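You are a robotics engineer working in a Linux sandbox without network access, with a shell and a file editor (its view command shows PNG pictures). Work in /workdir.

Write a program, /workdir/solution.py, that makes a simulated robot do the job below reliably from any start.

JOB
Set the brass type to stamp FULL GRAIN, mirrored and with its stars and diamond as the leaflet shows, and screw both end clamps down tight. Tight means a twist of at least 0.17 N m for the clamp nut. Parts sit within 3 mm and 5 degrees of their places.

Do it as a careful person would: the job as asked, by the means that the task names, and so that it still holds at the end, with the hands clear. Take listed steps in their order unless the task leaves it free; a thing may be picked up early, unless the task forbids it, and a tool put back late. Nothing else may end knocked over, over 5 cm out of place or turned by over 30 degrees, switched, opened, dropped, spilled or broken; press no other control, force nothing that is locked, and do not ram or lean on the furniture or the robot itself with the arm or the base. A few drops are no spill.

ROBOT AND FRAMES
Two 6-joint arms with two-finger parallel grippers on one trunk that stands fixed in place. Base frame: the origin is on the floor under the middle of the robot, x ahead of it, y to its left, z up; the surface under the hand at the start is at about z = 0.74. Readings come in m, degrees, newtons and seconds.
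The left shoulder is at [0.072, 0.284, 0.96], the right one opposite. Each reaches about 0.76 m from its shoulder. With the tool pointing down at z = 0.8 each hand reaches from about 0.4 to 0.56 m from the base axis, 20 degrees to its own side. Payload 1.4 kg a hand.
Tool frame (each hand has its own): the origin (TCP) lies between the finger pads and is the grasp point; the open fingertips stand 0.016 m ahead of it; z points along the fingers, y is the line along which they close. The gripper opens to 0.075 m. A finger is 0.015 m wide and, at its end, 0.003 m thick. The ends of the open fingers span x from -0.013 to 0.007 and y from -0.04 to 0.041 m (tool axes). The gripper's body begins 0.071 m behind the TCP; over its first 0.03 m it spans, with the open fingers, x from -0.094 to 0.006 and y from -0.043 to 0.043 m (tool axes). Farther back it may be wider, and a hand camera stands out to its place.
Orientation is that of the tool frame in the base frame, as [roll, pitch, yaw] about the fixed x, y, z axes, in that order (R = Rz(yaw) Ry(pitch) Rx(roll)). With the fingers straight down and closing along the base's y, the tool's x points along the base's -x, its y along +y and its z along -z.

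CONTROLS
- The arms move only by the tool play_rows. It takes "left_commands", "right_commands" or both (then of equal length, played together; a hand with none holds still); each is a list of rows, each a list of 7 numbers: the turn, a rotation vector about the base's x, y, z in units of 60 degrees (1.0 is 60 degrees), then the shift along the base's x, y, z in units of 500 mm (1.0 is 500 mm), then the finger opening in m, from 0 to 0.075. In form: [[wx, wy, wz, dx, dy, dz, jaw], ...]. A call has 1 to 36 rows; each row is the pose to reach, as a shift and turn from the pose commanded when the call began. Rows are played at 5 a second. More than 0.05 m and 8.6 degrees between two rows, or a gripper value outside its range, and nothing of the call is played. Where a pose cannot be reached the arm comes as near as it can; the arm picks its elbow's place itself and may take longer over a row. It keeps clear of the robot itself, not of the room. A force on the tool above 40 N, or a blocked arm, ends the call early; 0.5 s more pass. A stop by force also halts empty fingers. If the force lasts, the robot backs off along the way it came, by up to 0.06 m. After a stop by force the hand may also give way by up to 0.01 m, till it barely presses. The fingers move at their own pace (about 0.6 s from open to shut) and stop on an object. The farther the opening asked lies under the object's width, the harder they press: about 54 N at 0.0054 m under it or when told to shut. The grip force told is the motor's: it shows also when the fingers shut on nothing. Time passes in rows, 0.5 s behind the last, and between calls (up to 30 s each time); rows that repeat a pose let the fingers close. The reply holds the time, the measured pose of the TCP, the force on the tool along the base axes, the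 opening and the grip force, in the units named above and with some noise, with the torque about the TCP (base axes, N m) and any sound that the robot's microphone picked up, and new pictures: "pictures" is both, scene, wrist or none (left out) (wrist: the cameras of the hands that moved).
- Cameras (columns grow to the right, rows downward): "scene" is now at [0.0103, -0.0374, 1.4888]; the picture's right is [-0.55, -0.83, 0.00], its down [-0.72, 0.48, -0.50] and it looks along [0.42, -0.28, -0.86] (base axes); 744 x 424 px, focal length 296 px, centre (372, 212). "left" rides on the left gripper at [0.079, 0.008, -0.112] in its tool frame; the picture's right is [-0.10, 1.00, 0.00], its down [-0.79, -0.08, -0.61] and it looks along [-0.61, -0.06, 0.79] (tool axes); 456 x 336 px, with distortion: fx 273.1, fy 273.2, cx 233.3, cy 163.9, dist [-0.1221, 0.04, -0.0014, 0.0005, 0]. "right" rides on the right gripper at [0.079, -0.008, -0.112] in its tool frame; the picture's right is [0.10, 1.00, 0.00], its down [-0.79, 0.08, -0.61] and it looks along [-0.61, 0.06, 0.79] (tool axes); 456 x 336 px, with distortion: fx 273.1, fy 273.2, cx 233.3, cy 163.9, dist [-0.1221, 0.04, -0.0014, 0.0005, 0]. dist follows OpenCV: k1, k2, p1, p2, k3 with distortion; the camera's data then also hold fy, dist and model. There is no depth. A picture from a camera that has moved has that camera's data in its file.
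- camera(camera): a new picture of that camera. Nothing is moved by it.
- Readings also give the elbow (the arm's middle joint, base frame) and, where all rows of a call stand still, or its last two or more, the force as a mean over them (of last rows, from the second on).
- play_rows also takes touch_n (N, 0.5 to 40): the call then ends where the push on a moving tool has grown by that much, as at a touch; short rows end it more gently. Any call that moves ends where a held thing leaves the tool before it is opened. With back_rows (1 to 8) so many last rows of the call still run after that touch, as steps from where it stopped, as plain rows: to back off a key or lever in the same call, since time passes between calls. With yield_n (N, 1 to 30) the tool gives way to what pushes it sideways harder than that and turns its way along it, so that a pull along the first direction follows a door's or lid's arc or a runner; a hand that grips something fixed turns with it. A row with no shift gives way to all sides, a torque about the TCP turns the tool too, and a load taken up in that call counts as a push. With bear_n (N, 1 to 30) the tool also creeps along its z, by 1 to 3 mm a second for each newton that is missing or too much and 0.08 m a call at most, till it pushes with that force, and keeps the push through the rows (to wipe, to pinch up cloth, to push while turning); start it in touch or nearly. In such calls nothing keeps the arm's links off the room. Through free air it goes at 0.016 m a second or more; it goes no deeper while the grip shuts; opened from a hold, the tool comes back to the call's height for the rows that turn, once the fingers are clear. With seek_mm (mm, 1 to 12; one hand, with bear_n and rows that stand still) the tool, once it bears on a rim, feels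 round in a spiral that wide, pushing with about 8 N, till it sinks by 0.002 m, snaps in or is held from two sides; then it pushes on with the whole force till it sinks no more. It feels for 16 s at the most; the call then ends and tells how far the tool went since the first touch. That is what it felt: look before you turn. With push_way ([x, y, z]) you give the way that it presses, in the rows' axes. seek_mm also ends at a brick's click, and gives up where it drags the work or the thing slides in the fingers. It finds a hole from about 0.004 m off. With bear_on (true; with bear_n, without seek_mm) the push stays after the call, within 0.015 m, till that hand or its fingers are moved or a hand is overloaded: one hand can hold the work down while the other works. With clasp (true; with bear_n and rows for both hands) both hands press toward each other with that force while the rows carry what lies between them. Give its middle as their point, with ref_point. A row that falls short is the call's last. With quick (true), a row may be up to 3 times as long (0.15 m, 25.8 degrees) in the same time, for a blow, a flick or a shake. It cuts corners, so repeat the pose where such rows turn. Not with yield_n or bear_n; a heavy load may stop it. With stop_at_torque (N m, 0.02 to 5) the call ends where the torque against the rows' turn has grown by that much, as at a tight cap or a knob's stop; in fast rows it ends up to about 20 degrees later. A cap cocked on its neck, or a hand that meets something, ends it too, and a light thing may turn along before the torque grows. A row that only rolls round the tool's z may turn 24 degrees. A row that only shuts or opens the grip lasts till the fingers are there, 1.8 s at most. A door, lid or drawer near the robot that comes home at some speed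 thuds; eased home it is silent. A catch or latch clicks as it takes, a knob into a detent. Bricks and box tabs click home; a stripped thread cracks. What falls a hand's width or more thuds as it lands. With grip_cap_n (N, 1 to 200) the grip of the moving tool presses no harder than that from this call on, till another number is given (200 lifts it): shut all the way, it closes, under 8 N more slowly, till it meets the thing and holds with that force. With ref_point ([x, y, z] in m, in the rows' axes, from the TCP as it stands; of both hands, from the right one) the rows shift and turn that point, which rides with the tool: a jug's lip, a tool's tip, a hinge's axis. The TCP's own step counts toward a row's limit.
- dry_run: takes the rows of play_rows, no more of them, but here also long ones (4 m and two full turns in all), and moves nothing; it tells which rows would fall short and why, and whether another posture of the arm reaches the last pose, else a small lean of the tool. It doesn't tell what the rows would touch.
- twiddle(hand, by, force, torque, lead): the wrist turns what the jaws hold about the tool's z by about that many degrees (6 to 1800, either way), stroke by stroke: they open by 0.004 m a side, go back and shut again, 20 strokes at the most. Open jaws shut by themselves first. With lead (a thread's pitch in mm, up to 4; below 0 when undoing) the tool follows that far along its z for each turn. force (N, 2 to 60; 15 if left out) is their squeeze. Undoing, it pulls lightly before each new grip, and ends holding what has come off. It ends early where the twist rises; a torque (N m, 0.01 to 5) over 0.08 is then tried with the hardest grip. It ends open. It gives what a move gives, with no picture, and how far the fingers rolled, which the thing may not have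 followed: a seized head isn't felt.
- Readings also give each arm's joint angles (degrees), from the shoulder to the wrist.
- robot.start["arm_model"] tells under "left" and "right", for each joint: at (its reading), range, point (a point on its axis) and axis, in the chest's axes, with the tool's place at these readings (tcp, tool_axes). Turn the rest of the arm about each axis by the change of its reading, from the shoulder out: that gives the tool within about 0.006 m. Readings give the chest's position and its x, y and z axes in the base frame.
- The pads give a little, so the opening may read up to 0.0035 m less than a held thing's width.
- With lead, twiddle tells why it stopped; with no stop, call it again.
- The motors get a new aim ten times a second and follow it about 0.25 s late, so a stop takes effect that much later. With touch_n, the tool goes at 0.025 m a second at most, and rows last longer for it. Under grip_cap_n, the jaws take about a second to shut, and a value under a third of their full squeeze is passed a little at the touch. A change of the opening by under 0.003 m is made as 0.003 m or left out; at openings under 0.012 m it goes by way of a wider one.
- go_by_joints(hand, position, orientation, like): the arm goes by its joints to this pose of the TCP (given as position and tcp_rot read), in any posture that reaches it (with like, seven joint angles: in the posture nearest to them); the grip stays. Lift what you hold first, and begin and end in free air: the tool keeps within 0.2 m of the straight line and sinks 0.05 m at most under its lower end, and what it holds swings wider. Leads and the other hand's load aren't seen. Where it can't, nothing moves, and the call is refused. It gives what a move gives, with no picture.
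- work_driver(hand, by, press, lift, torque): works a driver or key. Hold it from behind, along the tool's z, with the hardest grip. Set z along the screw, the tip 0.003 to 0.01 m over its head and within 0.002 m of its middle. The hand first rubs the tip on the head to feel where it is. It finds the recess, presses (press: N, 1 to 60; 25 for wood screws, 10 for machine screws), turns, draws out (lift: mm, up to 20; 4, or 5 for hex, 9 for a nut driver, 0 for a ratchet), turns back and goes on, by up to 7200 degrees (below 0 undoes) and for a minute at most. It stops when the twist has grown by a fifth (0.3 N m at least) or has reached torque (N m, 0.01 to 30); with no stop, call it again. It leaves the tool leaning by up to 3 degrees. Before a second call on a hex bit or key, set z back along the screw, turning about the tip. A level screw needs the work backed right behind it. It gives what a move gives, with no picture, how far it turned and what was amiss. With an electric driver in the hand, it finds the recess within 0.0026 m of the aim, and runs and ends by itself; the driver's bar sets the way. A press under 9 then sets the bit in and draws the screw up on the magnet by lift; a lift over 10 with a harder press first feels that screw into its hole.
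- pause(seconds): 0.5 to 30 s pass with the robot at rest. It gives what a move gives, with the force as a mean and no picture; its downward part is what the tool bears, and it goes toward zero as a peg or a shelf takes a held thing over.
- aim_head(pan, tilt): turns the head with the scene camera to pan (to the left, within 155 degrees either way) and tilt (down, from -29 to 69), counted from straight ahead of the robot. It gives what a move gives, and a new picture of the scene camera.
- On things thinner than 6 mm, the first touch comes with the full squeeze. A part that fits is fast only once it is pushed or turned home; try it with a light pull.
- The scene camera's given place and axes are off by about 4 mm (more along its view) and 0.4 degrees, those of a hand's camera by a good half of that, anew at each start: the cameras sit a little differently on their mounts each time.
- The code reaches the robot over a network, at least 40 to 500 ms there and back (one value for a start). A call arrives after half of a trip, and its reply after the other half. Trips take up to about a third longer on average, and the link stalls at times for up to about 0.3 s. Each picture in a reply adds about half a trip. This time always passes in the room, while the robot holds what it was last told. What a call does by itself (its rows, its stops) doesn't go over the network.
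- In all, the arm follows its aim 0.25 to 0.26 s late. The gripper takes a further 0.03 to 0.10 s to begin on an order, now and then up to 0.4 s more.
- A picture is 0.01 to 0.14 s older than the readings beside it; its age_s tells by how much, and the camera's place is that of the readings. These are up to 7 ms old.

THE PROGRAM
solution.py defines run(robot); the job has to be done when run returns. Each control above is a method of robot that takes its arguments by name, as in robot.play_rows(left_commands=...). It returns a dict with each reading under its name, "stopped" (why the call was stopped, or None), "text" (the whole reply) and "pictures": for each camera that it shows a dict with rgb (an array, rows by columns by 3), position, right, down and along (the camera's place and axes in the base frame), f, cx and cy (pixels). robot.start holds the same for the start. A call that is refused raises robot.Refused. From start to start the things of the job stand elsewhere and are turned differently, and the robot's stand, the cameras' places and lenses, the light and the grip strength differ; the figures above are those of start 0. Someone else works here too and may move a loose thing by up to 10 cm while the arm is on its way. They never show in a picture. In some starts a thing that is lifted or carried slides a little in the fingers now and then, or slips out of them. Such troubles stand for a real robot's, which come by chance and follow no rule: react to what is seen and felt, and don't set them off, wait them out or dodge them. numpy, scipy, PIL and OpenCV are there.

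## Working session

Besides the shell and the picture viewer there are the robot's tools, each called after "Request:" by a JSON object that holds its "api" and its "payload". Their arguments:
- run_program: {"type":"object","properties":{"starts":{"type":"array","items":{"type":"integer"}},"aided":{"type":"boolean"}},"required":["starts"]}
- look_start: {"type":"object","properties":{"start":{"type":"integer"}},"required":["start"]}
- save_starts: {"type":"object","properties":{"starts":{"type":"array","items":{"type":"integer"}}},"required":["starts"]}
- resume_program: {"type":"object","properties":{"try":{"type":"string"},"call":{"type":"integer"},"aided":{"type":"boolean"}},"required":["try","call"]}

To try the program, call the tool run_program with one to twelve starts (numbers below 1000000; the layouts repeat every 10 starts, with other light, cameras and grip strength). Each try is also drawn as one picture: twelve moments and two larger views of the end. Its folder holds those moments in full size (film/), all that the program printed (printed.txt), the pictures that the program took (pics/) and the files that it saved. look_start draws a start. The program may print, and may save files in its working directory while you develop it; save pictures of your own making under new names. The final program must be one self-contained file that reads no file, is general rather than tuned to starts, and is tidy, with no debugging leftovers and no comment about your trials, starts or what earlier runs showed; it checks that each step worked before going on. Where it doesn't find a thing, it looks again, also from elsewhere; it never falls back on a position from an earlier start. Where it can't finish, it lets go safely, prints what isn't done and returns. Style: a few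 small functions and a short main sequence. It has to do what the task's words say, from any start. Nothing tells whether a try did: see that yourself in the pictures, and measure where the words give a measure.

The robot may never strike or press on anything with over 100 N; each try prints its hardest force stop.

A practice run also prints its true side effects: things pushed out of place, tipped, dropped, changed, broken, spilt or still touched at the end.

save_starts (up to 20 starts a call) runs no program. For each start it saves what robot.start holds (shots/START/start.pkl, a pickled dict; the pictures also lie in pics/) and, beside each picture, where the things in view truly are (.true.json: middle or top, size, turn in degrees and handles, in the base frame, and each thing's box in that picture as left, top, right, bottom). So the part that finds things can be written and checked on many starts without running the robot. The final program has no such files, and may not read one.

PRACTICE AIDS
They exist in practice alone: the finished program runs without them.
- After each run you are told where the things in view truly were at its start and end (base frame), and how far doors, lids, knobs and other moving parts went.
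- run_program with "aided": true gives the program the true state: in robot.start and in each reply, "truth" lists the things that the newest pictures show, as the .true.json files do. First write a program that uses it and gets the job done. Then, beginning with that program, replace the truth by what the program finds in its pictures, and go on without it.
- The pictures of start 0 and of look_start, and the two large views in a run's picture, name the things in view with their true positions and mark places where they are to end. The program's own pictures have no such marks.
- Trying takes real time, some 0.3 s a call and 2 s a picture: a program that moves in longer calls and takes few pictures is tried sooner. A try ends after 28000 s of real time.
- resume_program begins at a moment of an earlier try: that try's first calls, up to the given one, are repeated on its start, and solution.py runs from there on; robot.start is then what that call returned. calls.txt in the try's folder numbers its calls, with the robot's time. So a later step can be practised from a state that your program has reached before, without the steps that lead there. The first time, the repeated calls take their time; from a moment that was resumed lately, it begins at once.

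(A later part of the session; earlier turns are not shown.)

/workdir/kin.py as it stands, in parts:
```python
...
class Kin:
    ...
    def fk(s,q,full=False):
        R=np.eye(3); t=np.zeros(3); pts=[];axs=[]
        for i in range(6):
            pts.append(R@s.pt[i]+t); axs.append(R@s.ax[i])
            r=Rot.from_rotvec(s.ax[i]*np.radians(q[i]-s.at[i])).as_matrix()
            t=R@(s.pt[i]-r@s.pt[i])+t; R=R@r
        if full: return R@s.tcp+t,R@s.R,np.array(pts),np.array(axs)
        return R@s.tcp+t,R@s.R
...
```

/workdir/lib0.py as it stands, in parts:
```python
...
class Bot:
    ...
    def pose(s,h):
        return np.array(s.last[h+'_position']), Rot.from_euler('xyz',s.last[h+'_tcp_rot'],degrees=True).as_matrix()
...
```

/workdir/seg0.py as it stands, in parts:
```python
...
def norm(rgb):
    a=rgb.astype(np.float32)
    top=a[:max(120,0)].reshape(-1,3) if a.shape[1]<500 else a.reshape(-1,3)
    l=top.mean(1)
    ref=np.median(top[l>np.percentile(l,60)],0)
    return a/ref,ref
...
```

View /workdir/v/a.png

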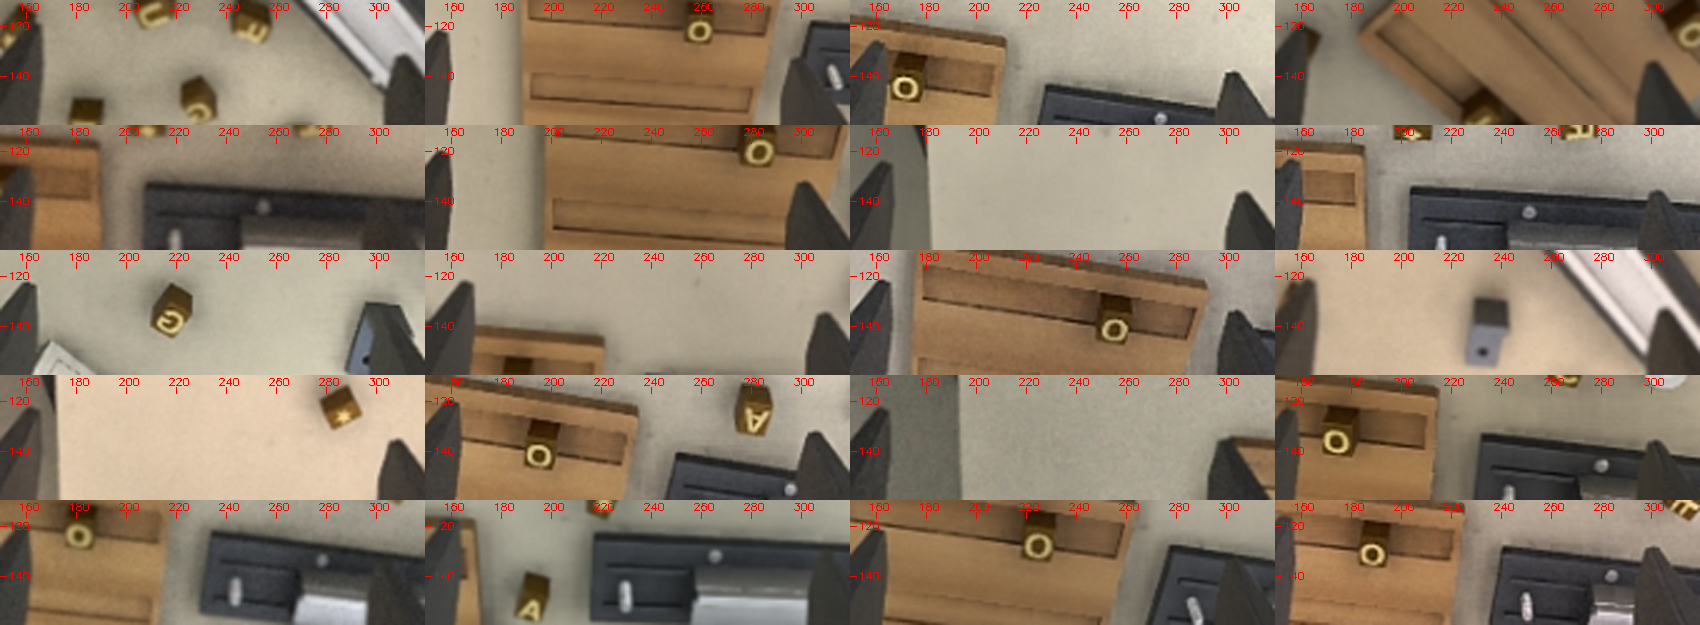

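```bash
cd /workdir; cat > vis0.py <<'E'
import numpy as np, cv2, pickle
from scipy.spatial.transform import Rotation as Rot
from scipy.optimize import least_squares
def T(p=(0,0,0),w=(0,0,0)):
    M=np.eye(4); M[:3,:3]=Rot.from_rotvec(w,degrees=True).as_matrix(); M[:3,3]=p; return M
inv=np.linalg.inv
def tf(M,X): return X@M[:3,:3].T+M[:3,3]
def vec(M): return np.r_[M[:3,3]*1000,Rot.from_matrix(M[:3,:3]).as_rotvec(degrees=True)]
def Tv(x): return T(np.array(x[:3])/1000,x[3:])
def toolpose(st,h):
    M=np.eye(4); M[:3,:3]=Rot.from_euler('xyz',st[h+'_tcp_rot'],degrees=True).as_matrix(); M[:3,3]=st[h+'_position']; return M
MOUNT={}
for h,s in(('left',1),('right',-1)):
    M=T((0.0795,0.0078*s,-0.1117)); M[:3,:3]=Rot.from_euler('xyz',[-37.7,0,90+5.6*s],degrees=True).as_matrix(); MOUNT[h]=M
class View:
    def __init__(s,p):
        s.p=p; a=p['rgb'].astype(np.float32)
        top=(a[:120] if 'dist' in p else a[100:260,250:500]).reshape(-1,3); l=top.mean(1)
        s.n=a/np.median(top[l>np.percentile(l,60)],0)
        s.lum=s.n.mean(2); s.yel=s.n[...,0]-s.n[...,2]
        s.pose=T(p['position']); s.pose[:3,:3]=Rot.from_matrix(np.c_[p['right'],p['down'],p['along']]).as_matrix()
        s.free=np.ones(s.lum.shape,np.uint8)
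    def px(s,Y):
        p=s.p; z=np.maximum(Y[...,2],1e-3); x,y=Y[...,0]/z,Y[...,1]/z
        if 'dist' in p:
            k1,k2,p1,p2,k3=p['dist']; r2=np.minimum(x*x+y*y,2); g=1+k1*r2+k2*r2*r2
            x,y=x*g+2*p1*x*y+p2*(r2+2*x*x),y*g+p1*(r2+2*y*y)+2*p2*x*y
        return np.stack([p['f']*x+p['cx'],p.get('fy',p['f'])*y+p['cy']],-1)
    def ray(s,uv):
        p=s.p; K=np.array([[p['f'],0,p['cx']],[0,p.get('fy',p['f']),p['cy']],[0,0,1]])
        x=cv2.undistortPoints(np.array(uv,float).reshape(-1,1,2),K,np.array(p.get('dist',np.zeros(5)))).reshape(-1,2)
        return np.c_[x,np.ones(len(x))]
def sample(im,uv):
    uv=uv.astype(np.float32); sh=uv.shape[:-1]; uv=uv.reshape(sh[0],-1,2)
    return cv2.remap(im,uv,None,cv2.INTER_CUBIC,borderMode=cv2.BORDER_REPLICATE).reshape(sh+im.shape[2:])
TABLE,DARK,STEEL,BRASS=0,1,2,3
def rect(x0,x1,y0,y1): return np.array([[x0,y0],[x1,y0],[x1,y1],[x0,y1]],float)
def disc(x,y,r,n=16):
    a=np.arange(n)*2*np.pi/n; return np.c_[x+r*np.cos(a),y+r*np.sin(a)]
class Model:
    """solids: (poly mm, z0, z1, stuff)"""
    def __init__(s,solids,step=2.0,counts=None):
        s.stuff=np.array([q[3] for q in solids]); K=max(len(q[0]) for q in solids)+2
        s.planes=np.zeros((len(solids),K,4)); X=[];D=[];O=[]; s.counts=[]; ci=iter(counts) if counts else None
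        for i,(P,z0,z1,_) in enumerate(solids):
            Q=np.roll(P,-1,0); n=(Q-P)[:,::-1]*[1,-1]; n/=np.linalg.norm(n,axis=1)[:,None]
            s.planes[i]=[0,0,1,z1/1000]; s.planes[i,0]=[0,0,-1,-z0/1000]
            s.planes[i,2:2+len(P)]=np.c_[n,np.zeros(len(P)),(n*P).sum(1)/1000]
            for a,b in zip(P,Q):
                for A,B in(((*a,z0),(*b,z0)),((*a,z1),(*b,z1)),((*a,z0),(*a,z1))):
                    A,B=np.array(A),np.array(B); l=np.linalg.norm(B-A); m=next(ci) if ci else max(1,int(l/step)); s.counts.append(m)
                    X.append(A+np.outer((np.arange(m)+.5)/m,B-A)); D.append(np.tile((B-A)/l,(m,1))); O+= [i]*m
        s.X=np.vstack(X)/1000; s.D=np.vstack(D); s.owner=np.array(O)
    def cast(s,o,d):
        den=np.einsum('mk,spk->msp',d,s.planes[...,:3],optimize=True); num=s.planes[...,3]-s.planes[...,:3]@o
        with np.errstate(divide='ignore',invalid='ignore'): t=num/den
        a=np.where(den<0,t,-np.inf).max(2); b=np.where(den>=0,t,np.inf).min(2)
        a=np.where((a<b)&(a>0),a,np.inf)
        return a.min(1),a.argmin(1)
def visible(view,bodies,i,side=1.0):
    """bodies: list of (model, pose in camera). edge samples of body i between unlike stuff"""
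    m,P=bodies[i]; Y=tf(P,m.X); uv=view.px(Y); H,W=view.lum.shape
    ok=(Y[:,2]>0.03)&(uv[:,0]>3)&(uv[:,0]<W-4)&(uv[:,1]>3)&(uv[:,1]<H-4)
    idx=np.flatnonzero(ok); idx=idx[view.free[uv[idx,1].round().astype(int),uv[idx,0].round().astype(int)]>0]
    if not len(idx): return idx,np.zeros((0,2)),idx,idx
    Y=Y[idx]; n=np.cross(m.D[idx]@P[:3,:3].T,Y); n*=(side*Y[:,2]/view.p['f']/np.linalg.norm(n,axis=1))[:,None]
    rays=np.r_[Y+n,Y-n]; best=np.full(len(rays),np.inf); stuff=np.zeros(len(rays),int); own=np.zeros(len(rays),bool)
    for j,(mm,PP) in enumerate(bodies):
        Q=inv(PP); t,k=mm.cast(Q[:3,3],rays@Q[:3,:3].T); c=t<best
        best[c]=t[c]; stuff[c]=mm.stuff[k[c]]; own[c]=(j==i)&(k[c]==np.tile(m.owner[idx],2)[c])
    best,stuff,own=best.reshape(2,-1),stuff.reshape(2,-1),own.reshape(2,-1)
    near=0.003/np.linalg.norm(Y,axis=1)
    keep=(own[0]!=own[1])&(stuff[0]!=stuff[1])&(np.where(own[0],best[1],best[0])>1-near)&(np.where(own[0],best[0],best[1])>1-4*near)
    n=n*np.where(own[0],-1,1)[:,None]
    inner=np.where(own[0],stuff[0],stuff[1]); outer=np.where(own[0],stuff[1],stuff[0])
    t2=view.px(Y+1e-4*m.D[idx]@P[:3,:3].T)-view.px(Y); n2=t2[:,::-1]*[1,-1]; n2/=np.linalg.norm(n2,axis=1)[:,None]+1e-12
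    n2*=np.sign(((view.px(Y+n)-view.px(Y))*n2).sum(1))[:,None]
    return idx[keep],n2[keep],inner[keep],outer[keep]
LUM=np.array([1,.35,.85,.3])
def search(view,uv,n,inner,outer,reach):
    s=np.arange(-reach-1,reach+1.01,.5); pts=uv[:,None]+s[None,:,None]*n[:,None]
    tang=n[:,None,::-1]*[1,-1]*0.7
    def prof(im): return (sample(im,pts+tang)+sample(im,pts-tang))/2
    brass=(inner==BRASS)|(outer==BRASS)
    pr=np.where(brass[:,None],prof(view.yel)*np.where(inner==BRASS,-2,2)[:,None],prof(view.lum)*np.sign(LUM[outer]-LUM[inner])[:,None])
    g=(pr[:,4:]+pr[:,3:-1]-pr[:,1:-3]-pr[:,:-4])/3; s=s[2:-2]
    k=(g*np.exp(-.5*(s/reach)**2)).argmax(1); r=np.arange(len(k))
    for _ in range(2): k=np.clip(k+(g[r,np.minimum(k+1,len(s)-1)]>g[r,k])-1*(g[r,np.maximum(k-1,0)]>g[r,k]),1,len(s)-2)
    a,b,c=g[r,k-1],g[r,k],g[r,k+1]
    ok=(b>0.035)&(b>=a)&(b>=c)
    off=s[k]+0.25*(a-c)/np.minimum(a-2*b+c,-1e-9)
    return ok,uv+off[:,None]*n,b
def match(view,bodies,i,reach):
    idx,n,a,b=visible(view,bodies,i)
    if not len(idx): return idx,n,n,0
    m,P=bodies[i]; ok,q,g=search(view,view.px(tf(P,m.X[idx])),n,a,b,reach)
    return idx[ok],n[ok],q[ok],len(idx)
GRIP={'right':[(30,336),(30,250),(150,118),(172,112),(172,245),(290,245),(290,125),(315,125),(420,245),(420,336)],
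      'left':[(38,336),(38,245),(150,125),(174,122),(174,245),(295,245),(295,110),(318,112),(452,245),(452,336)]}
def draw(view,bodies,s=3,out=None,gamma=.8):
    im=cv2.resize((255*(view.p['rgb'][:,:,::-1]/255.)**gamma).astype(np.uint8),None,fx=s,fy=s,interpolation=cv2.INTER_CUBIC)
    for i,(m,P) in enumerate(bodies):
        idx,n,a,b=visible(view,bodies,i)
        for u in view.px(tf(P,m.X[idx])): cv2.circle(im,tuple(((u+.5)*s-.5).round().astype(int)),1,(0,0,255),-1)
    return im
E
cat > cal1.py <<'E'
from vis0 import *
import sys
np.set_printoptions(precision=1,suppress=True,linewidth=200)
TM={}
def typemodel(w):
    if w not in TM: TM[w]=Model([(rect(-w/2,w/2,-10,10),0,22.3,BRASS)],2.5)
    return TM[w]
def world(truth):
    return [(typemodel(round(t['size'][0]*1000)),T((*t['centre'][:2],0.74),(0,0,t['yaw']))) for t in truth if 'type' in t['name'] and t['centre'][2]<0.756]
def blobs(v):
    n=cv2.GaussianBlur(v.n,(0,0),.8); y=(n[...,0]-n[...,2])/(n.sum(2)+.05)
    k,lab,st,c=cv2.connectedComponentsWithStats(((y>0.09)&(v.free>0)).astype(np.uint8))
    return np.array([c[i] for i in range(1,k) if 30<st[i,4]<2500 and y[lab==i].max()>0.25]).reshape(-1,2)
def mkview(r):
    h,p=list(r['pictures'].items())[0]; v=View(p)
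    cv2.fillPoly(v.free,[np.array(GRIP[h])],0); return h,v
def camfit(v,W,C):
    B=blobs(v); cen=np.array([P[:3,3]+[0,0,.011] for m,P in W])
    if len(B)<3: return None
    best=None
    uv=v.px(tf(inv(C),cen))
    for b in B:
        for u in uv:
            if np.linalg.norm(b-u)<45:
                d=np.linalg.norm(B[:,None]-(uv+b-u)[None],axis=2); sc=np.minimum(d.min(1),18).sum()+.2*np.linalg.norm(b-u)
                if best is None or sc<best[0]: best=(sc,d)
    if best is None: return None
    d=best[1]; x=np.zeros(6)
    for lim in (22,10,6):
        ok=d.min(1)<lim; j=d.argmin(1)[ok]
        if ok.sum()<3: return None
        x=least_squares(lambda x:np.r_[(v.px(tf(inv(C@Tv(x)),cen[j]))-B[ok]).ravel(),x*[.3,.3,.3,.1,.1,.1]],x,loss='soft_l1').x
        d=np.linalg.norm(B[:,None]-v.px(tf(inv(C@Tv(x)),cen))[None],axis=2)
    return refine(v,W,C,x)
def refine(v,W,C,x,reaches=(5,3,2)):
    for reach in reaches:
        Ci=inv(C@Tv(x)); bodies=[(m,Ci@P) for m,P in W]; X=[];N=[];Q=[];cnt=0
        for i,(m,P) in enumerate(W):
            idx,n,q,tot=match(v,bodies,i,reach); X.append(tf(P,m.X[idx]));N.append(n);Q.append(q); cnt+=len(idx)>12
        X,N,Q=map(np.vstack,(X,N,Q))
        r=least_squares(lambda z:np.r_[((v.px(tf(inv(C@Tv(z[:6])),X))-Q)*N).sum(1)+z[6],z[:6]*.02],np.r_[x,0],loss='soft_l1',f_scale=.4); x=r.x[:6]
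    cov=inv(r.jac.T@r.jac)
    return C@Tv(x),np.median(abs(r.fun)),cnt,r.x[6],cov[:6,:6]
if __name__=='__main__':
  for run in sys.argv[1:]:
    L=pickle.load(open(f'runs/{run}/log.pkl','rb')); W=world(L[0]['truth']); out=[]
    for k,r in enumerate(L[:-1]):
        if 'scene' in r['pictures']: continue
        h,v=mkview(r); res=camfit(v,W,v.pose)
        if res is None: print(k,'fail'); continue
        C,med,cnt,bias,cov=res
        A=v.pose@inv(MOUNT[h]); B=C@inv(MOUNT[h])
        e=vec(inv(A)@B); q=np.array(r['state'][h+'_joint angles'])[[0,1,3,4,5,6]]
        print(k,h,cnt,'%.2f %.2f'%(med,bias),'tool',e,'base',(B-A)[:3,3]*1000,A[:3,:3]@e[3:],q)
        out.append(dict(k=k,h=h,A=A,B=B,C=C,q=q,cov=cov,med=med,cnt=cnt,state=r['state']))
    pickle.dump(out,open(f'runs_{run}.pkl','wb'))
E
time python3 cal1.py 005_start5 | cut -c1-170
```

```text
1 left 9 0.36 -0.88 tool [-4.4  2.4  0.7 -2.1  1.7  1.3] base [ 3.7 -3.2  0.8] [ 2.5 -1.6 -0.5] [ 52.7  32.   82.   49.1  92.  -17.3]
2 left 6 0.27 -1.01 tool [-2.3  1.3  1.5 -0.7  2.1  0.9] base [ 2.2 -2.  -0.4] [ 2.4 -0.2 -0.2] [  9.2  32.5  89.1  38.8  76.4 -60.4]
3 left 9 0.30 -0.98 tool [-1.3  1.2  0.8 -1.6  1.8  0.8] base [ 1.9 -0.5 -0.1] [ 2.5 -0.3  0. ] [ 13.4  26.8 101.7  29.8  77.  -38.3]
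4 left 7 0.28 -0.91 tool [-1.7  2.5  0.9 -0.8  2.5  1. ] base [ 2.5 -1.8 -0.3] [ 2.6 -1.  -0.6] [ 23.6  14.6 111.3  45.1  76.2 -63.7]
5 left 9 0.39 -0.89 tool [-3.1  2.4 -0.1 -2.3  1.3  1.2] base [ 3.6 -0.7  1.5] [ 2.7 -1.1 -0.2] [ 35.   38.   87.4  32.7  90.8 -15.4]
6 left 6 0.33 -0.81 tool [-4.   1.5  1.4 -2.3  2.1  1.2] base [ 2.7 -3.6 -0.3] [ 2.8 -1.8 -0.5] [ 43.7  48.7  58.8  58.7  83.1 -27.6]
7 left 5 0.31 -0.90 tool [-3.8  1.1  1.9 -2.3  2.1  1.2] base [ 2.3 -3.6 -0.9] [ 2.8 -1.8 -0.5] [ 44.   48.5  59.7  58.7  82.7 -27.1]
8 left 6 0.30 -0.84 tool [-3.4  2.1  2.2 -2.3  2.3  1.1] base [ 3.1 -3.1 -1.2] [ 3.  -1.7 -0.5] [ 43.7  48.9  59.8  58.5  82.1 -28.8]
9 left 3 0.33 -0.59 tool [ 1.3 11.  -5.2  0.8 -1.3  1.1] base [1.2 9.7 7.4] [-0.8 -0.7 -1.5] [ 51.1  29.8 100.7  46.5 107.7  28.3]
10 left 5 0.29 -0.94 tool [-4.8  2.7  0.5 -1.4  3.   1.1] base [ 2.2 -5.  -0.2] [ 2.6 -1.8 -1.4] [ 37.2  58.7  47.3  78.1  76.7 -58.5]
11 left 7 0.30 -0.91 tool [-4.1  2.9  2.7 -2.4 -1.2  1.1] base [ 2.8  2.7 -4.1] [ 2.5 -1.  -1.2] [ 21.8  20.3 113.3  47.5  71.   35.6]
12 left 5 0.31 -0.97 tool [-2.5  4.5  2.9 -1.9 -0.5  0.8] base [ 5.   2.7 -1.9] [ 1.6 -1.3 -0.4] [ 37.6  20.4 105.1  43.5  97.5   6.9]
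13 left 6 0.24 -0.89 tool [-3.   5.1 -1.6 -1.1  3.   1. ] base [ 5.2 -2.4  2.1] [ 3.1 -1.1 -0.7] [ 40.7  36.   81.3  56.   85.  -45.7]
14 left 4 0.31 -0.93 tool [-5.2  2.5  0.5 -2.6  0.3  1.1] base [ 5.8  0.4 -0.9] [ 2.5 -0.7 -1.2] [23.1 49.9 65.2 66.6 84.9  1.8]
15 left 4 0.32 -0.88 tool [-4.2  1.1  1.1 -2.6  0.3  1.2] base [ 4.2 -0.5 -1.4] [ 2.5 -0.7 -1.3] [22.7 50.9 64.  67.8 84.5  3. ]
16 left 5 0.31 -0.89 tool [-5.   2.7  0.5 -2.5  0.3  1. ] base [ 5.6  0.6 -0.9] [ 2.4 -0.7 -1.1] [22.9 49.3 65.5 66.7 84.7  1.3]
17 left 10 0.26 -0.93 tool [-4.2  1.2  1.  -2.7  0.3  1.4] base [ 4.1 -1.5  0.7] [ 2.7 -1.4 -0.4] [45.2 24.5 95.2 40.3 97.5  8.6]
18 fail
19 left 5 0.36 -0.94 tool [-4.3  3.9 -0.4 -2.4  1.8  0.9] base [ 5.2 -2.4  0.6] [ 2.6 -1.6 -0.8] [ 42.2  45.5  61.4  71.5  90.5 -24.5]
20 left 6 0.32 -1.00 tool [-4.1  3.2 -0.9 -1.2  2.9  1. ] base [ 3.3 -3.9  1.1] [ 2.9 -1.2 -1.1] [ 37.5  48.   59.6  72.2  82.9 -51. ]
21 left 2 0.34 -0.81 tool [-1.4  1.8  4.1 -1.9 -0.4  1.1] base [ 3.2  0.4 -3.4] [ 1.4 -1.5 -0.7] [ 34.8  17.3 113.   37.1  97.1  -5.8]
22 left 7 0.27 -1.05 tool [-6.4  1.   1.2 -1.9 -2.4  0.8] base [ 6.1  2.2 -1.1] [ 2.3 -1.9 -0.9] [ 43.7  21.9 100.   60.2  92.   54.3]
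23 left 7 0.30 -0.98 tool [-5.2  0.6  1.2 -1.9 -2.3  1. ] base [ 5.   1.6 -1.2] [ 2.2 -1.8 -1.1] [ 44.1  21.6 101.   59.4  91.5  55. ]
24 left 5 0.27 -0.94 tool [-5.6  0.4  1.3 -2.1 -2.3  1.1] base [ 5.5  1.3 -1.3] [ 2.5 -1.9 -1.2] [ 43.7  22.1 100.2  59.6  91.4  53.4]
25 left 7 0.27 -1.02 tool [-4.2  2.4 -1.5  0.6  3.   1.1] base [ 0.1 -4.6  2.1] [ 3.  -1.  -0.8] [ 28.2  39.2  71.   63.   85.8 -89.3]
26 left 3 0.27 -0.93 tool [-2.2  1.1  2.1 -2.4  0.7  1.1] base [ 2.2 -0.9 -2.2] [ 2.1 -1.2 -1.2] [ 21.6  41.9  76.7  63.5  82.9 -21.9]
27 left 4 0.27 -0.84 tool [-6.5 -0.6  2.6 -2.7 -1.8  0.7] base [ 6.  -1.5 -3.3] [ 2.3 -2.2 -1.1] [53.7 46.7 71.5 69.4 88.2 43.9]
28 left 6 0.34 -0.97 tool [-2.9  0.6  0.7 -1.   2.9  0.9] base [ 0.5 -2.9  0.4] [ 2.9 -1.4 -0.2] [ 27.7  47.2  61.9  57.1  76.  -62.9]
29 left 6 0.29 -0.96 tool [-4.3  1.2  0.3 -2.9  0.4  1. ] base [ 4.4 -0.6 -0.1] [ 2.9 -0.8 -0.8] [29.7 36.2 77.5 61.3 86.6  7.6]
30 left 8 0.31 -0.88 tool [-5.1  2.8  0.7 -2.7 -1.   1.1] base [ 5.4  2.3 -0.6] [ 2.7 -1.4 -0.5] [ 37.5   5.7 118.4  44.9  85.2  33.7]
31 left 8 0.31 -0.87 tool [-5.4  2.8  0.7 -2.6 -1.   1.2] base [ 5.6  2.3 -0.6] [ 2.6 -1.3 -0.6] [ 37.2   5.2 118.4  44.7  85.1  34.1]
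32 left 8 0.29 -0.87 tool [-5.1  3.   0.5 -2.7 -0.9  1. ] base [ 5.4  2.5 -0.5] [ 2.7 -1.3 -0.5] [ 36.8   5.5 118.6  44.2  84.8  33. ]
33 fail
34 left 9 0.27 -1.02 tool [-2.1  3.1  0.5 -2.1  2.2  1.1] base [ 3.3 -1.5  0.9] [ 2.7 -1.9  0.3] [ 48.   20.9 103.1  29.4  85.7 -31.5]
35 left 7 0.33 -1.02 tool [-3.5  1.7 -0.1 -2.3  1.5  1. ] base [ 3.7 -1.2  0.4] [ 2.7 -0.6 -0.9] [ 18.7  50.3  64.2  61.7  83.1 -25.3]
36 left 8 0.26 -0.90 tool [-2.2  3.3  0.3 -1.1  3.   0.7] base [ 3.6 -1.7  0.2] [ 3.1 -0.9 -0.5] [ 24.6  16.3 108.7  47.5  70.3 -55.4]
37 left 5 0.32 -0.88 tool [-4.2  2.4  1.7 -2.8 -0.1  1.1] base [ 4.8 -0.7 -1.5] [ 2.2 -1.8 -0.8] [50.1 35.8 79.2 58.2 86.2 15.4]
38 left 6 0.30 -0.90 tool [-6.4  0.7  0.5 -1.7 -2.   1.1] base [6.1 2.1 0.6] [ 2.2 -1.4 -0.9] [ 52.   45.9  73.   61.4 100.4  65.1]
39 left 6 0.32 -0.89 tool [-5.5  0.5  1.1 -1.8 -2.2  1.1] base [ 5.3  1.8 -0.2] [ 2.4 -1.6 -0.9] [ 51.9  44.5  74.5  61.2 100.5  65.8]
40 left 6 0.30 -0.98 tool [-5.3  0.6  2.4 -1.9 -2.2  1.1] base [ 5.4  1.9 -1.5] [ 2.5 -1.6 -1. ] [ 51.9  46.1  72.8  62.  100.6  64.3]
41 right 7 0.19 -0.43 tool [-3.2 -6.3  0.2  2.6 -0.4 -4.5] base [ 4.  -5.5  2. ] [-3.9 -0.3  3.5] [ 63.3  41.7  70.7  65.8 111.   52.2]
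42 fail
43 right 10 0.18 -0.42 tool [-0.2 -1.7 -3.6 -0.8  1.8 -3.1] base [ 1.9 -1.5  3.2] [-1.3  0.2  3.4] [ -0.1  27.9  87.6  67.7  70.7 -71.5]
44 right 4 0.20 -0.46 tool [ 1.  -2.  -4.9  1.2  1.6 -3.9] base [-1.3 -1.2  5.1] [-2.2  1.9  3.2] [ 12.3  27.  105.8  39.  103.2  -5.9]
45 right 9 0.17 -0.43 tool [-0.5 -1.  -3.8  0.7  1.8 -3.5] base [ 1.3 -1.4  3.4] [-1.2  0.4  3.8] [  5.6  40.6  69.7  73.8  76.5 -24.2]
46 right 5 0.26 -0.48 tool [-0.2 -5.5 -1.8  1.8  0.3 -3.4] base [-1.1 -5.7  0.5] [-1.8  0.   3.4] [ 22.5  17.2 109.6  45.4  79.8  36.3]
47 right 5 0.24 -0.45 tool [ 0.1 -5.2 -1.6  1.9  0.5 -3.6] base [-1.3 -5.3  0.5] [-2.   0.2  3.6] [ 22.9  16.6 109.8  45.7  80.9  36.5]
48 right 5 0.24 -0.49 tool [-0.7 -5.7 -2.   1.9  0.2 -3.4] base [-0.8 -6.   0.8] [-2.   0.1  3.3] [ 22.4  17.1 109.5  44.7  81.3  37.7]
49 right 10 0.26 -0.33 tool [-0.8 -4.3 -1.   2.  -0.5 -4.1] base [-1.6 -4.1  0.7] [-2.9  0.7  3.5] [ 31.8  12.6 112.8  43.   99.   59.6]
50 right 6 0.19 -0.40 tool [ 0.4 -1.9 -3.2 -1.2  2.3 -3.3] base [ 1.5 -1.6  3.1] [-2.7 -0.   3.3] [  9.4   2.1 128.7  38.3  70.  -79.3]
51 right 6 0.28 -0.45 tool [-1.  -3.9 -5.6  1.8  1.6 -3.3] base [ 4.2 -2.9  4.7] [-1.5  0.4  3.8] [ 21.7  44.7  76.9  71.4  83.4 -10.5]
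52 right 5 0.19 -0.37 tool [ 5.5 -2.6 -2.3 -1.5  2.2 -3.5] base [ 4.3 -4.1  2.6] [-3.   0.2  3.1] [ 33.6  48.2  59.9  63.7  91.2 -80.9]
53 right 3 0.14 -0.46 tool [-3.6 -1.3  0.7  2.3 -2.3 -3.2] base [ 1.3 -3.5 -1.2] [-3.1 -0.2  3.4] [36.2 35.2 86.5 57.3 82.2 84.8]
54 right 6 0.24 -0.44 tool [ 2.3 -0.3 -3.3  1.   1.8 -3.4] base [-3.  -0.7  2.6] [-2.2  1.7  2.9] [  2.6  16.7 119.2  28.7  91.5  -7.4]
55 right 5 0.22 -0.50 tool [ 2.3  0.8 -3.3  0.9  1.8 -3.6] base [-3.2  0.4  2.6] [-2.1  1.7  3.2] [  2.2  17.1 119.2  28.6  90.9  -8.6]
56 right 7 0.22 -0.40 tool [ 2.  -0.1 -3.7  0.9  1.7 -3.5] base [-2.9 -0.4  3. ] [-2.1  1.6  3. ] [  1.9  16.3 119.   28.3  91.8  -7.7]
57 right 11 0.19 -0.42 tool [ 1.6 -4.4 -1.1  1.5  1.6 -3.5] base [ 0.2 -4.8 -0.1] [-2.7 -0.   3.1] [ 18.8 -12.6 140.3  36.1  79.7  -4.1]
58 right 3 0.20 -0.04 tool [ -2.  -14.   -9.    0.2   2.8  -4.1] base [11.6 -5.2 10.9] [-2.6  2.3  3.6] [54.1 27.1 98.6 60.3 99.3  2.2]
59 right 5 0.21 -0.48 tool [-1.3  0.1 -2.1  1.1 -1.9 -3.6] base [ 1.1 -1.2  1.9] [-1.3  0.   4.1] [31.6 56.9 56.6 77.8 81.6 92.9]
60 right 6 0.16 -0.46 tool [ 5.1 -8.7 -3.   0.6  2.7 -3.5] base [ 6.7 -7.8  2.3] [-3.  -0.4  3.3] [ 42.8  15.1 113.9  41.8  85.8 -30.8]
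61 right 5 0.15 -0.34 tool [-0.7 -5.4 -2.9  2.2  1.4 -4. ] base [ 1.7 -5.4  2.5] [-3.1  0.3  3.6] [38.9 35.2 76.2 56.6 89.3 23.6]
62 right 3 0.17 -0.38 tool [ 4.1 -8.9 -3.2  0.3  3.8 -3.6] base [ 7.  -7.2  2.2] [-4.1 -0.1  3.2] [ 46.2  35.1  82.5  46.3  84.4 -26.1]
63 right 3 0.13 -0.41 tool [ 4.5 -9.2 -2.8  0.2  3.5 -3.5] base [ 7.4 -7.4  1.7] [-3.8 -0.2  3.2] [ 46.2  35.8  80.9  47.6  83.6 -27.5]
64 right 3 0.14 -0.48 tool [ 3.7 -8.2 -1.6  0.7  3.4 -3.6] base [ 6.6 -6.3  0.8] [-3.9 -0.6  3. ] [ 46.4  35.4  81.3  46.   84.5 -25.8]
65 right 8 0.21 -0.44 tool [ 1.9 -1.4 -2.3  0.5  2.1 -3.7] base [-1.5 -2.4  1.7] [-2.7  1.2  3. ] [ 12.3  10.7 113.1  36.1  90.5 -22.2]
66 right 5 0.21 -0.42 tool [ 6.9 -5.5 -2.5 -0.8  2.6 -3.7] base [ 6.7 -5.7  2.7] [-3.2 -0.5  3.2] [ 45.2  11.6 116.4  38.5  89.8 -59.9]
67 right 8 0.21 -0.40 tool [ 2.9  1.2 -3.1  1.1  1.3 -3.5] base [-3.2  1.3  2.7] [-1.5  1.3  3.4] [ -3.1  15.1 111.5  46.4  88.5  -1.1]
68 right 8 0.16 -0.44 tool [ 3.  -1.  -2.4  1.8  0.5 -3.6] base [-3.4  0.4  2. ] [-1.9  1.1  3.5] [  4.9  14.2 109.6  49.   87.4  31.7]
69 right 7 0.27 -0.41 tool [-0.1 -5.3 -1.6  2.1  0.2 -4.2] base [-0.5 -5.2  1.6] [-3.1  0.3  3.5] [ 36.2   7.8 119.9  40.8 100.1  36.9]
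70 right 7 0.19 -0.37 tool [-0.5 -2.4 -1.1  1.9 -1.1 -3.8] base [-1.7 -1.9  0.7] [-2.5  0.5  3.5] [27.5 38.5 80.2 52.5 88.1 81.5]
71 right 7 0.18 -0.36 tool [-0.9 -2.5 -0.5  2.1 -0.9 -3.6] base [-1.5 -2.3  0.2] [-2.3  0.8  3.5] [27.5 40.1 79.1 53.1 87.1 80.7]
72 right 7 0.21 -0.37 tool [-2.7 -2.5 -1.   1.9 -1.2 -3.4] base [-0.5 -3.8  0.5] [-2.6  0.5  3.2] [27.1 38.2 80.9 51.5 87.9 81.6]
73 right 5 0.18 -0.46 tool [ 4.5 -9.1 -3.2  0.6  2.3 -3.8] base [ 7.1 -6.3  4.8] [-2.9  0.3  3.4] [ 46.2  17.1 118.5  42.6  99.3 -29.2]
74 right 4 0.18 -0.41 tool [ 2.9  0.6 -1.1  0.2  1.7 -3.1] base [-3.  -0.9 -0.1] [-1.9  0.8  2.9] [ -5.7  30.4  85.5  47.   75.5 -29.6]
75 right 5 0.23 -0.40 tool [ 1.  -5.2 -4.3  0.4  1.9 -3.6] base [ 4.5 -3.   4.2] [-1.7  0.5  3.7] [ 27.8  28.4  93.9  60.8  89.6 -36.8]
76 right 5 0.19 -0.33 tool [ 1.5 -3.3 -2.7 -0.6  2.2 -3.4] base [ 2.3 -2.8  2.8] [-2.4  0.8  3.2] [ 14.  -14.7 150.2  33.5  84.9 -57.9]
77 fail
78 right 10 0.20 -0.45 tool [ 1.1 -5.5 -1.5  1.9  1.2 -3.8] base [-0.1 -5.8  0.9] [-3.1  0.3  3.1] [ 28.1   7.1 123.   33.6  91.1  14.4]
79 right 11 0.21 -0.42 tool [ 1.5 -4.5 -1.3  1.8  1.3 -4. ] base [-0.5 -4.9  0.5] [-3.   0.3  3.4] [ 28.6   7.4 122.3  33.7  90.2  13.7]
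80 right 10 0.25 -0.42 tool [ 1.  -6.1 -1.6  2.   1.1 -3.7] base [ 0.1 -6.3  0.9] [-3.1  0.2  3. ] [ 28.5   7.  122.7  32.7  91.4  15. ]
real	0m6.848s
user	0m6.681s
sys	0m0.173s
```

```bash
cd /workdir; python3 cal1.py 005_start12 >/dev/null; cat > cal2.py <<'E'
from vis0 import *
from kin import Kin
import sys
np.set_printoptions(precision=2,suppress=True,linewidth=220)
d=pickle.load(open('shots/0/start.pkl','rb'))
K={h:Kin(d['arm_model'][h]) for h in('left','right')}
def twist(C,pt,ax):  # camera-frame twist per degree about axis through pt
    R=C[:3,:3]; return np.r_[R.T@np.cross(ax,C[:3,3]-pt)*1000*np.pi/180,R.T@ax]
def cols(o,terms):
    h=o['h']; C0=o['A']@MOUNT[h]; p,R,pts,axs=K[h].fk(o['q'],True); c=[];pr=[]
    Rc=C0[:3,:3]
    if 'base' in terms:
        for a in np.eye(3): c+=[np.r_[Rc.T@a,0,0,0]]; pr+=[10]
        for a in np.eye(3): c+=[twist(C0,pts[0],a)]; pr+=[2]
    if 'joint' in terms:
        for i in range(6): c+=[twist(C0,pts[i],axs[i])]; pr+=[3]
    if 'mount' in terms:
        for a in np.eye(3): c+=[np.r_[Rc.T@R@a,0,0,0]]; pr+=[3]
        for a in np.eye(3): c+=[twist(C0,C0[:3,3],R@a)]; pr+=[1]
    if 'tcprot' in terms:
        for a in np.eye(3): c+=[twist(C0,p,a)]; pr+=[4]
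    if 'sag' in terms:
        com=[(pts[1]+pts[2])/2,(pts[2]+pts[3])/2,pts[4],p-0.08*R[:,2]-0.04*R[:,0]]; m=[1.3,1.0,.7,.8]
        for i,first in((1,0),(2,1),(3,2),(4,3),(5,3)):
            tq=sum(np.cross(com[j]-pts[i],[0,0,-9.8*m[j]])@axs[i] for j in range(first,4))
            c+=[twist(C0,pts[i],axs[i])*tq]; pr+=[.5]
    if 'scale' in terms:
        for i in range(6): c+=[twist(C0,pts[i],axs[i])*(o['q'][i]-[20,30,90,50,90,0][i])/57]; pr+=[2]
    if 'links' in terms:
        for i in (1,2,3,4):
            Rl=np.c_[axs[i],np.cross(axs[i],pts[i+1]-pts[i])/np.linalg.norm(np.cross(axs[i],pts[i+1]-pts[i]))]; Rl=np.c_[Rl,np.cross(Rl[:,0],Rl[:,1])]
            for a in Rl.T: c+=[np.r_[Rc.T@a,0,0,0]]; pr+=[2]
            for a in Rl.T[1:]: c+=[twist(C0,pts[i],a)]; pr+=[1]
    return np.array(c).T,np.array(pr)
def fit(O,terms,show=False):
    J=[];y=[];Wt=[]
    for o in O:
        j,pr=cols(o,terms); J.append(j); y.append(vec(inv(o['A']@MOUNT[o['h']])@o['C']))
        Wt.append(inv(o['cov']*1.0+np.diag([.3,.3,.3,.05,.05,.05])**2))
    w=np.ones(len(O))
    for it in range(4):
        H=sum(a*j.T@W@j for a,j,W in zip(w,J,Wt))+np.diag(1/pr**2); x=np.linalg.solve(H,sum(a*j.T@W@v for a,j,W,v in zip(w,J,Wt,y)))
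        r=[v-j@x for j,v in zip(J,y)]; chi=np.array([a@W@a for a,W in zip(r,Wt)]); w=1/(1+chi/(4*np.median(chi)))
    rt=np.array([vec(MOUNT[o['h']]@Tv(a)@inv(MOUNT[o['h']])) for o,a in zip(O,r)])
    print('  ',terms,'chi med %.1f'%np.median(chi),'tool mad',np.median(abs(rt),0)*1.48)
    if show: print('      x',x)
    return rt
if __name__=='__main__':
  for run in sys.argv[1:]:
    A=pickle.load(open(f'runs_{run}.pkl','rb'))
    for h in('left','right'):
        O=[o for o in A if o['h']==h and o['cnt']>=5]; print(run,h,len(O))
        fit(O,['joint','mount'],1)
        fit(O,['base','mount'],1)
        fit(O,['base','joint','mount'],1)
        fit(O,['base','joint','mount','sag'],1)
        fit(O,['base','joint','mount','tcprot'])
        fit(O,['base','joint','mount','scale'])
        fit(O,['base','joint','mount','links'])
E
python3 cal2.py 005_start5 005_start12
```

```text
005_start5 left 32
   ['joint', 'mount'] chi med 15.7 tool mad [0.95 1.1  0.95 0.36 0.38 0.15]
      x [ 0.83  0.54 -0.29  0.03  2.67 -0.51 -4.61  0.18 -2.2  -0.05  0.29 -0.22]
   ['base', 'mount'] chi med 119.2 tool mad [1.04 1.81 3.31 0.48 0.6  0.35]
      x [-1.36 -1.57 -3.68  1.95 -1.37  0.25 -6.32  2.14 -4.18 -0.11  0.49  0.92]
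   ['base', 'joint', 'mount'] chi med 10.1 tool mad [0.6  0.69 0.77 0.21 0.25 0.09]
      x [ 0.39 -2.93 -1.3   0.03 -0.8  -0.2   0.44  0.96 -0.03  0.02  2.47 -0.63 -4.17  0.75 -3.16  0.14  0.27 -0.24]
   ['base', 'joint', 'mount', 'sag'] chi med 10.1 tool mad [0.58 0.65 0.72 0.21 0.14 0.09]
      x [ 0.65 -2.75  3.25 -0.03 -0.72 -0.19  0.44  0.81 -0.84 -0.3   2.43 -0.63 -3.87  0.51  0.58  0.02  0.21 -0.22  0.01  0.21  0.22  0.86  0.06]
   ['base', 'joint', 'mount', 'tcprot'] chi med 10.0 tool mad [0.64 0.8  0.7  0.2  0.21 0.1 ]
   ['base', 'joint', 'mount', 'scale'] chi med 10.2 tool mad [0.6  0.73 0.78 0.22 0.19 0.09]
   ['base', 'joint', 'mount', 'links'] chi med 9.0 tool mad [0.6  0.56 0.58 0.21 0.18 0.09]
005_start5 right 31
   ['joint', 'mount'] chi med 67.9 tool mad [1.6  2.34 1.29 0.37 0.24 0.18]
      x [ 0.26  0.75 -1.31  1.92  1.45 -4.01 -0.1   2.76 -1.6   0.09  0.19  0.56]
   ['base', 'mount'] chi med 139.4 tool mad [1.67 3.08 2.71 0.55 0.52 0.24]
      x [ 1.91  3.16  4.23 -1.29  0.91 -0.65  1.16 -7.03 -7.16  0.4   0.27 -4.16]
   ['base', 'joint', 'mount'] chi med 10.6 tool mad [0.54 0.7  0.57 0.23 0.16 0.15]
      x [ 9.09  5.35 -3.05 -0.   -1.06  0.08  0.19  0.66  0.85  1.02  1.27 -3.22  0.71 -0.7  -7.47 -0.08  0.12 -0.14]
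   ['base', 'joint', 'mount', 'sag'] chi med 8.5 tool mad [0.53 0.6  0.42 0.14 0.13 0.16]
      x [ 9.5   5.43 -3.01  0.02 -1.03  0.09  0.19 -0.33  1.09  1.38  1.31 -3.19  1.08 -0.69 -3.8  -0.11  0.07 -0.17  0.06 -0.09  0.7   0.81  0.11]
   ['base', 'joint', 'mount', 'tcprot'] chi med 10.9 tool mad [0.58 0.62 0.5  0.21 0.17 0.16]
   ['base', 'joint', 'mount', 'scale'] chi med 7.7 tool mad [0.4  0.69 0.41 0.16 0.12 0.12]
   ['base', 'joint', 'mount', 'links'] chi med 9.7 tool mad [0.43 0.71 0.59 0.18 0.18 0.14]
005_start12 left 27
   ['joint', 'mount'] chi med 18.2 tool mad [1.81 1.06 1.52 0.19 0.29 0.2 ]
      x [-0.87  0.96 -0.45  1.2  -1.24 -1.63 -2.37  1.72 -0.96  0.03 -0.09  0.08]
   ['base', 'mount'] chi med 84.2 tool mad [1.4  1.59 2.52 0.34 0.9  0.19]
      x [-0.27  2.64 10.07  0.46  1.67  0.04  0.88  5.03  2.93  0.45 -0.68  1.04]
   ['base', 'joint', 'mount'] chi med 6.6 tool mad [0.76 0.85 0.93 0.19 0.24 0.12]
      x [ 6.92  2.38 -5.42 -0.09 -0.72  0.1  -0.24  0.73  0.06  1.54 -1.55 -1.13 -2.66  0.57 -2.58 -0.06 -0.01  0.08]
   ['base', 'joint', 'mount', 'sag'] chi med 4.3 tool mad [0.99 0.64 0.85 0.07 0.22 0.11]
      x [ 7.84  2.3  -3.96 -0.17 -0.74  0.09 -0.2   0.01 -0.11  1.54 -1.47 -1.13 -2.09  0.61  1.4  -0.01 -0.11  0.05  0.04  0.06  0.48  0.81 -0.01]
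   ['base', 'joint', 'mount', 'tcprot'] chi med 6.9 tool mad [0.91 0.71 1.   0.15 0.24 0.12]
   ['base', 'joint', 'mount', 'scale'] chi med 6.5 tool mad [0.95 0.52 0.86 0.09 0.23 0.13]
   ['base', 'joint', 'mount', 'links'] chi med 7.1 tool mad [0.95 0.65 0.71 0.17 0.24 0.1 ]
005_start12 right 36
   ['joint', 'mount'] chi med 11.2 tool mad [0.65 0.59 0.62 0.21 0.2  0.14]
      x [-0.29  0.09  0.56 -1.08 -0.34  0.99  1.79  0.36 -6.09  0.15 -0.02  0.32]
   ['base', 'mount'] chi med 17.7 tool mad [0.62 0.86 0.81 0.22 0.31 0.1 ]
      x [ 1.    0.22 -8.29  0.02 -0.55  0.03  1.69  2.24 -8.38 -0.08  0.01  1.62]
   ['base', 'joint', 'mount'] chi med 6.5 tool mad [0.53 0.59 0.46 0.14 0.12 0.1 ]
      x [-0.4  -0.88 -1.54 -0.18 -0.75 -0.06 -0.13  0.67  0.41 -1.03 -0.51  1.38  1.15 -0.13 -6.39  0.09  0.14  0.09]
   ['base', 'joint', 'mount', 'sag'] chi med 5.3 tool mad [0.52 0.3  0.47 0.14 0.1  0.1 ]
      x [-0.48 -0.96  0.94 -0.11 -0.78 -0.06 -0.13  0.38  0.37 -1.06 -0.47  1.38  1.49 -0.07 -2.72  0.08  0.08  0.07  0.02 -0.    0.48  0.85  0.02]
   ['base', 'joint', 'mount', 'tcprot'] chi med 6.0 tool mad [0.53 0.56 0.44 0.14 0.11 0.1 ]
   ['base', 'joint', 'mount', 'scale'] chi med 5.8 tool mad [0.59 0.36 0.37 0.14 0.1  0.11]
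   ['base', 'joint', 'mount', 'links'] chi med 4.8 tool mad [0.52 0.52 0.35 0.14 0.11 0.09]
```

```bash
cd /workdir; cat > cal3.py <<'E'
from cal2 import *
from cal1 import mkview, world, refine, typemodel
TERMS=['base','joint','mount','sag']
def calib(run):
    A=pickle.load(open(f'runs_{run}.pkl','rb')); X={}
    for h in('left','right'):
        O=[o for o in A if o['h']==h and o['cnt']>=4]; J=[];y=[];Wt=[]
        for o in O:
            j,pr=cols(o,TERMS); J.append(j); y.append(vec(inv(o['A']@MOUNT[h])@o['C'])); Wt.append(inv(o['cov']+np.diag([.3,.3,.3,.05,.05,.05])**2))
        w=np.ones(len(O))
        for it in range(4):
            H=sum(a*j.T@W@j for a,j,W in zip(w,J,Wt))+np.diag(1/pr**2); x=np.linalg.solve(H,sum(a*j.T@W@v for a,j,W,v in zip(w,J,Wt,y)))
            r=[v-j@x for j,v in zip(J,y)]; chi=np.array([a@W@a for a,W in zip(r,Wt)]); w=1/(1+chi/(4*np.median(chi)))
        X[h]=x
    return X
def posed(r,X,W=None):
    h,v=mkview(r); o=dict(h=h,A=v.pose@inv(MOUNT[h]),q=np.array(r['state'][h+'_joint angles'])[[0,1,3,4,5,6]])
    j,_=cols(o,TERMS); v.C=v.pose@Tv(j@X[h]); v.h=h
    return v
def tri(obs):
    A=np.zeros((3,3));b=np.zeros(3)
    for v,uv in obs:
        d=v.C[:3,:3]@v.ray(uv)[0]; d/=np.linalg.norm(d); P=np.eye(3)-np.outer(d,d); A+=P; b+=P@v.C[:3,3]
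    X=np.linalg.solve(A,b); return X*1000,[np.linalg.norm(v.px(tf(inv(v.C),X))-uv).round(1) for v,uv in obs]
if __name__=='__main__':
    X=calib('005_start5'); L=pickle.load(open('runs/004_start5/log.pkl','rb'))
    a,b,c=[posed(L[k],X) for k in(20,22,21)]
    for name,o in dict(studtop=[(a,(257,58)),(b,(221.2,80.2)),(c,(237.6,91.6))],studbase=[(a,(252.2,49.6)),(b,(225.6,57)),(c,(238.8,69))],screw=[(b,(322,39.6)),(c,(312.8,107.2))],
        basefar=[(a,(204.6,3.6)),(b,(192,87.2)),(c,(182,68))],basenear=[(a,(309.2,23.6)),(c,(264,14))],nearwallouter=[(a,(274,137.2)),(b,(299.6,81))],nearwallinner=[(a,(265,136.2)),(b,(296.6,88.6))],
        farinner=[(a,(224.2,131.6)),(b,(284,118)),(c,(258.4,150))],farouter=[(a,(214.6,131)),(b,(282.2,123.2)),(c,(251.6,153.6))],floornear=[(b,(299,69.6)),(c,(297,123))],blockbase=[(b,(297,45.6)),(c,(294.4,100))],
        rail=[(a,(281.5,33)),(b,(206,36)),(c,(247.5,45))],rail2=[(a,(231.6,24)),(b,(203,76)),(c,(208.5,71))],railend=[(a,(263,112)),(b,(289.5,53)),(c,(288,102))]).items():
        print(name,*tri(o))
E
python3 cal3.py
```

```text
studtop [479.8 -79.1 761.4] [np.float64(14.8), np.float64(12.6), np.float64(4.9)]
studbase [480.6 -78.6 736.7] [np.float64(13.5), np.float64(11.9), np.float64(4.7)]
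screw [446.4 -35.6 752.2] [np.float64(0.2), np.float64(0.2)]
basefar [ 514.8 -100.4  732.9] [np.float64(13.7), np.float64(10.8), np.float64(5.6)]
basenear [447.  -93.2 721.2] [np.float64(2.5), np.float64(2.8)]
nearwallouter [462.8 -37.1 775.8] [np.float64(13.7), np.float64(15.6)]
nearwallinner [468.5 -36.8 775.6] [np.float64(13.8), np.float64(15.2)]
farinner [492.9 -35.4 772.5] [np.float64(15.6), np.float64(13.3), np.float64(5.2)]
farouter [498.9 -34.7 772.2] [np.float64(15.6), np.float64(13.3), np.float64(4.6)]
floornear [454.5 -47.2 772.3] [np.float64(0.5), np.float64(0.4)]
blockbase [454.1 -47.2 751.1] [np.float64(0.7), np.float64(0.6)]
rail [464.4 -92.3 741.6] [np.float64(13.8), np.float64(12.8), np.float64(5.3)]
rail2 [496.3 -91.9 740.9] [np.float64(13.5), np.float64(11.7), np.float64(5.1)]
railend [465.4 -39.3 742.7] [np.float64(13.6), np.float64(13.6), np.float64(5.1)]
```

```bash
cd /workdir; cat > t3.py <<'E'
from cal3 import *
from cal1 import camfit
X=calib('005_start5'); L=pickle.load(open('runs/004_start5/log.pkl','rb'))
W=world(pickle.load(open('runs/005_start5/log.pkl','rb'))[0]['truth'])
for k in range(5,25):
    v=posed(L[k],X); r=camfit(v,W,v.C)
    e=vec(inv(toolpose(L[k]['state'],v.h))@v.pose@inv(MOUNT[v.h]))
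    print(k,v.h,v.p['age_s'],'read-vs-cam',e, (vec(inv(v.C)@r[0]),r[2]) if r else None)
E
python3 t3.py
```

```text
5 left 0.037 read-vs-cam [ 0.1  0.2 -0.3  0.  -0.1  0.1] None
6 left 0.025 read-vs-cam [ 0.1  0.4 -0.   0.  -0.1  0.1] None
7 left 0.038 read-vs-cam [ 0.1  0.2 -0.1  0.1 -0.1  0.1] None
8 left 0.052 read-vs-cam [-0.4  0.1 -0.   0.1 -0.   0.1] (array([-0.4, -2.9,  0.8, -0.2,  0.2, -0.1]), 5)
9 left 0.033 read-vs-cam [-0.3 -0.3  0.   0.1 -0.   0. ] None
10 left 0.042 read-vs-cam [-0.1 -0.6 -0.   0.  -0.   0.1] None
11 left 0.024 read-vs-cam [-0.5 -0.  -0.2  0.1 -0.1  0.1] None
12 left 0.052 read-vs-cam [-0.5 -0.4  0.1  0.1  0.   0.1] None
13 left 0.033 read-vs-cam [-0.6  0.3 -0.1  0.1 -0.1  0. ] (array([11.5,  3.3, -6.2,  2.1,  1.2,  1.5]), 2)
14 right 0.055 read-vs-cam [-0.2 -1.1  0.3 -0.  -0.   0.1] (array([-2.2, -0.3, -0.9, -0.4,  0.4,  0.3]), 4)
15 right 0.033 read-vs-cam [-0.2 -1.1  0.2  0.  -0.   0.1] (array([-0.4, -1.2, -0.5, -0.1,  0.3, -0.1]), 5)
16 right 0.045 read-vs-cam [-0.1 -1.3  0.3  0.  -0.1  0.1] (array([ 0.1, -0.5,  0.6, -0.1, -0.1, -0.1]), 6)
17 right 0.026 read-vs-cam [-0.3 -1.3  0.2  0.   0.   0.1] (array([-0.7,  1.5,  0. ,  0.3,  0. ,  0.3]), 3)
18 right 0.044 read-vs-cam [ 1.3 -0.   0.2 -0.1  0.   0.1] (array([ 0.7,  1.8, -0.2,  0.6, -0.2,  0. ]), 4)
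19 right 0.049 read-vs-cam [ 1.1  0.1 -0.2  0.  -0.   0.1] (array([-1.5, -3.5, -0.8, -0.9,  0.4,  0.1]), 3)
20 right 0.027 read-vs-cam [ 1.7  0.6  1.3 -0.3  0.2  0.1] (array([  8.3, -12.7,   8.2,   1.1,   2.9,   1.8]), 3)
21 right 0.042 read-vs-cam [ 1.2 -0.8 -0.1  0.1  0.   0. ] (array([-1.1,  1.1,  0.2,  0.4,  0.3, -0.2]), 4)
22 right 0.033 read-vs-cam [ 0.  -0.8  0.3  0.1  0.   0.1] None
23 right 0.048 read-vs-cam [ 0.3 -1.3  0.2  0.1 -0.   0. ] None
24 right 0.027 read-vs-cam [ 0.4 -1.3  0.3  0.1 -0.   0.1] (array([ 0.3, -0.4, -1.1,  0.2, -0.3, -0.5]), 3)
```

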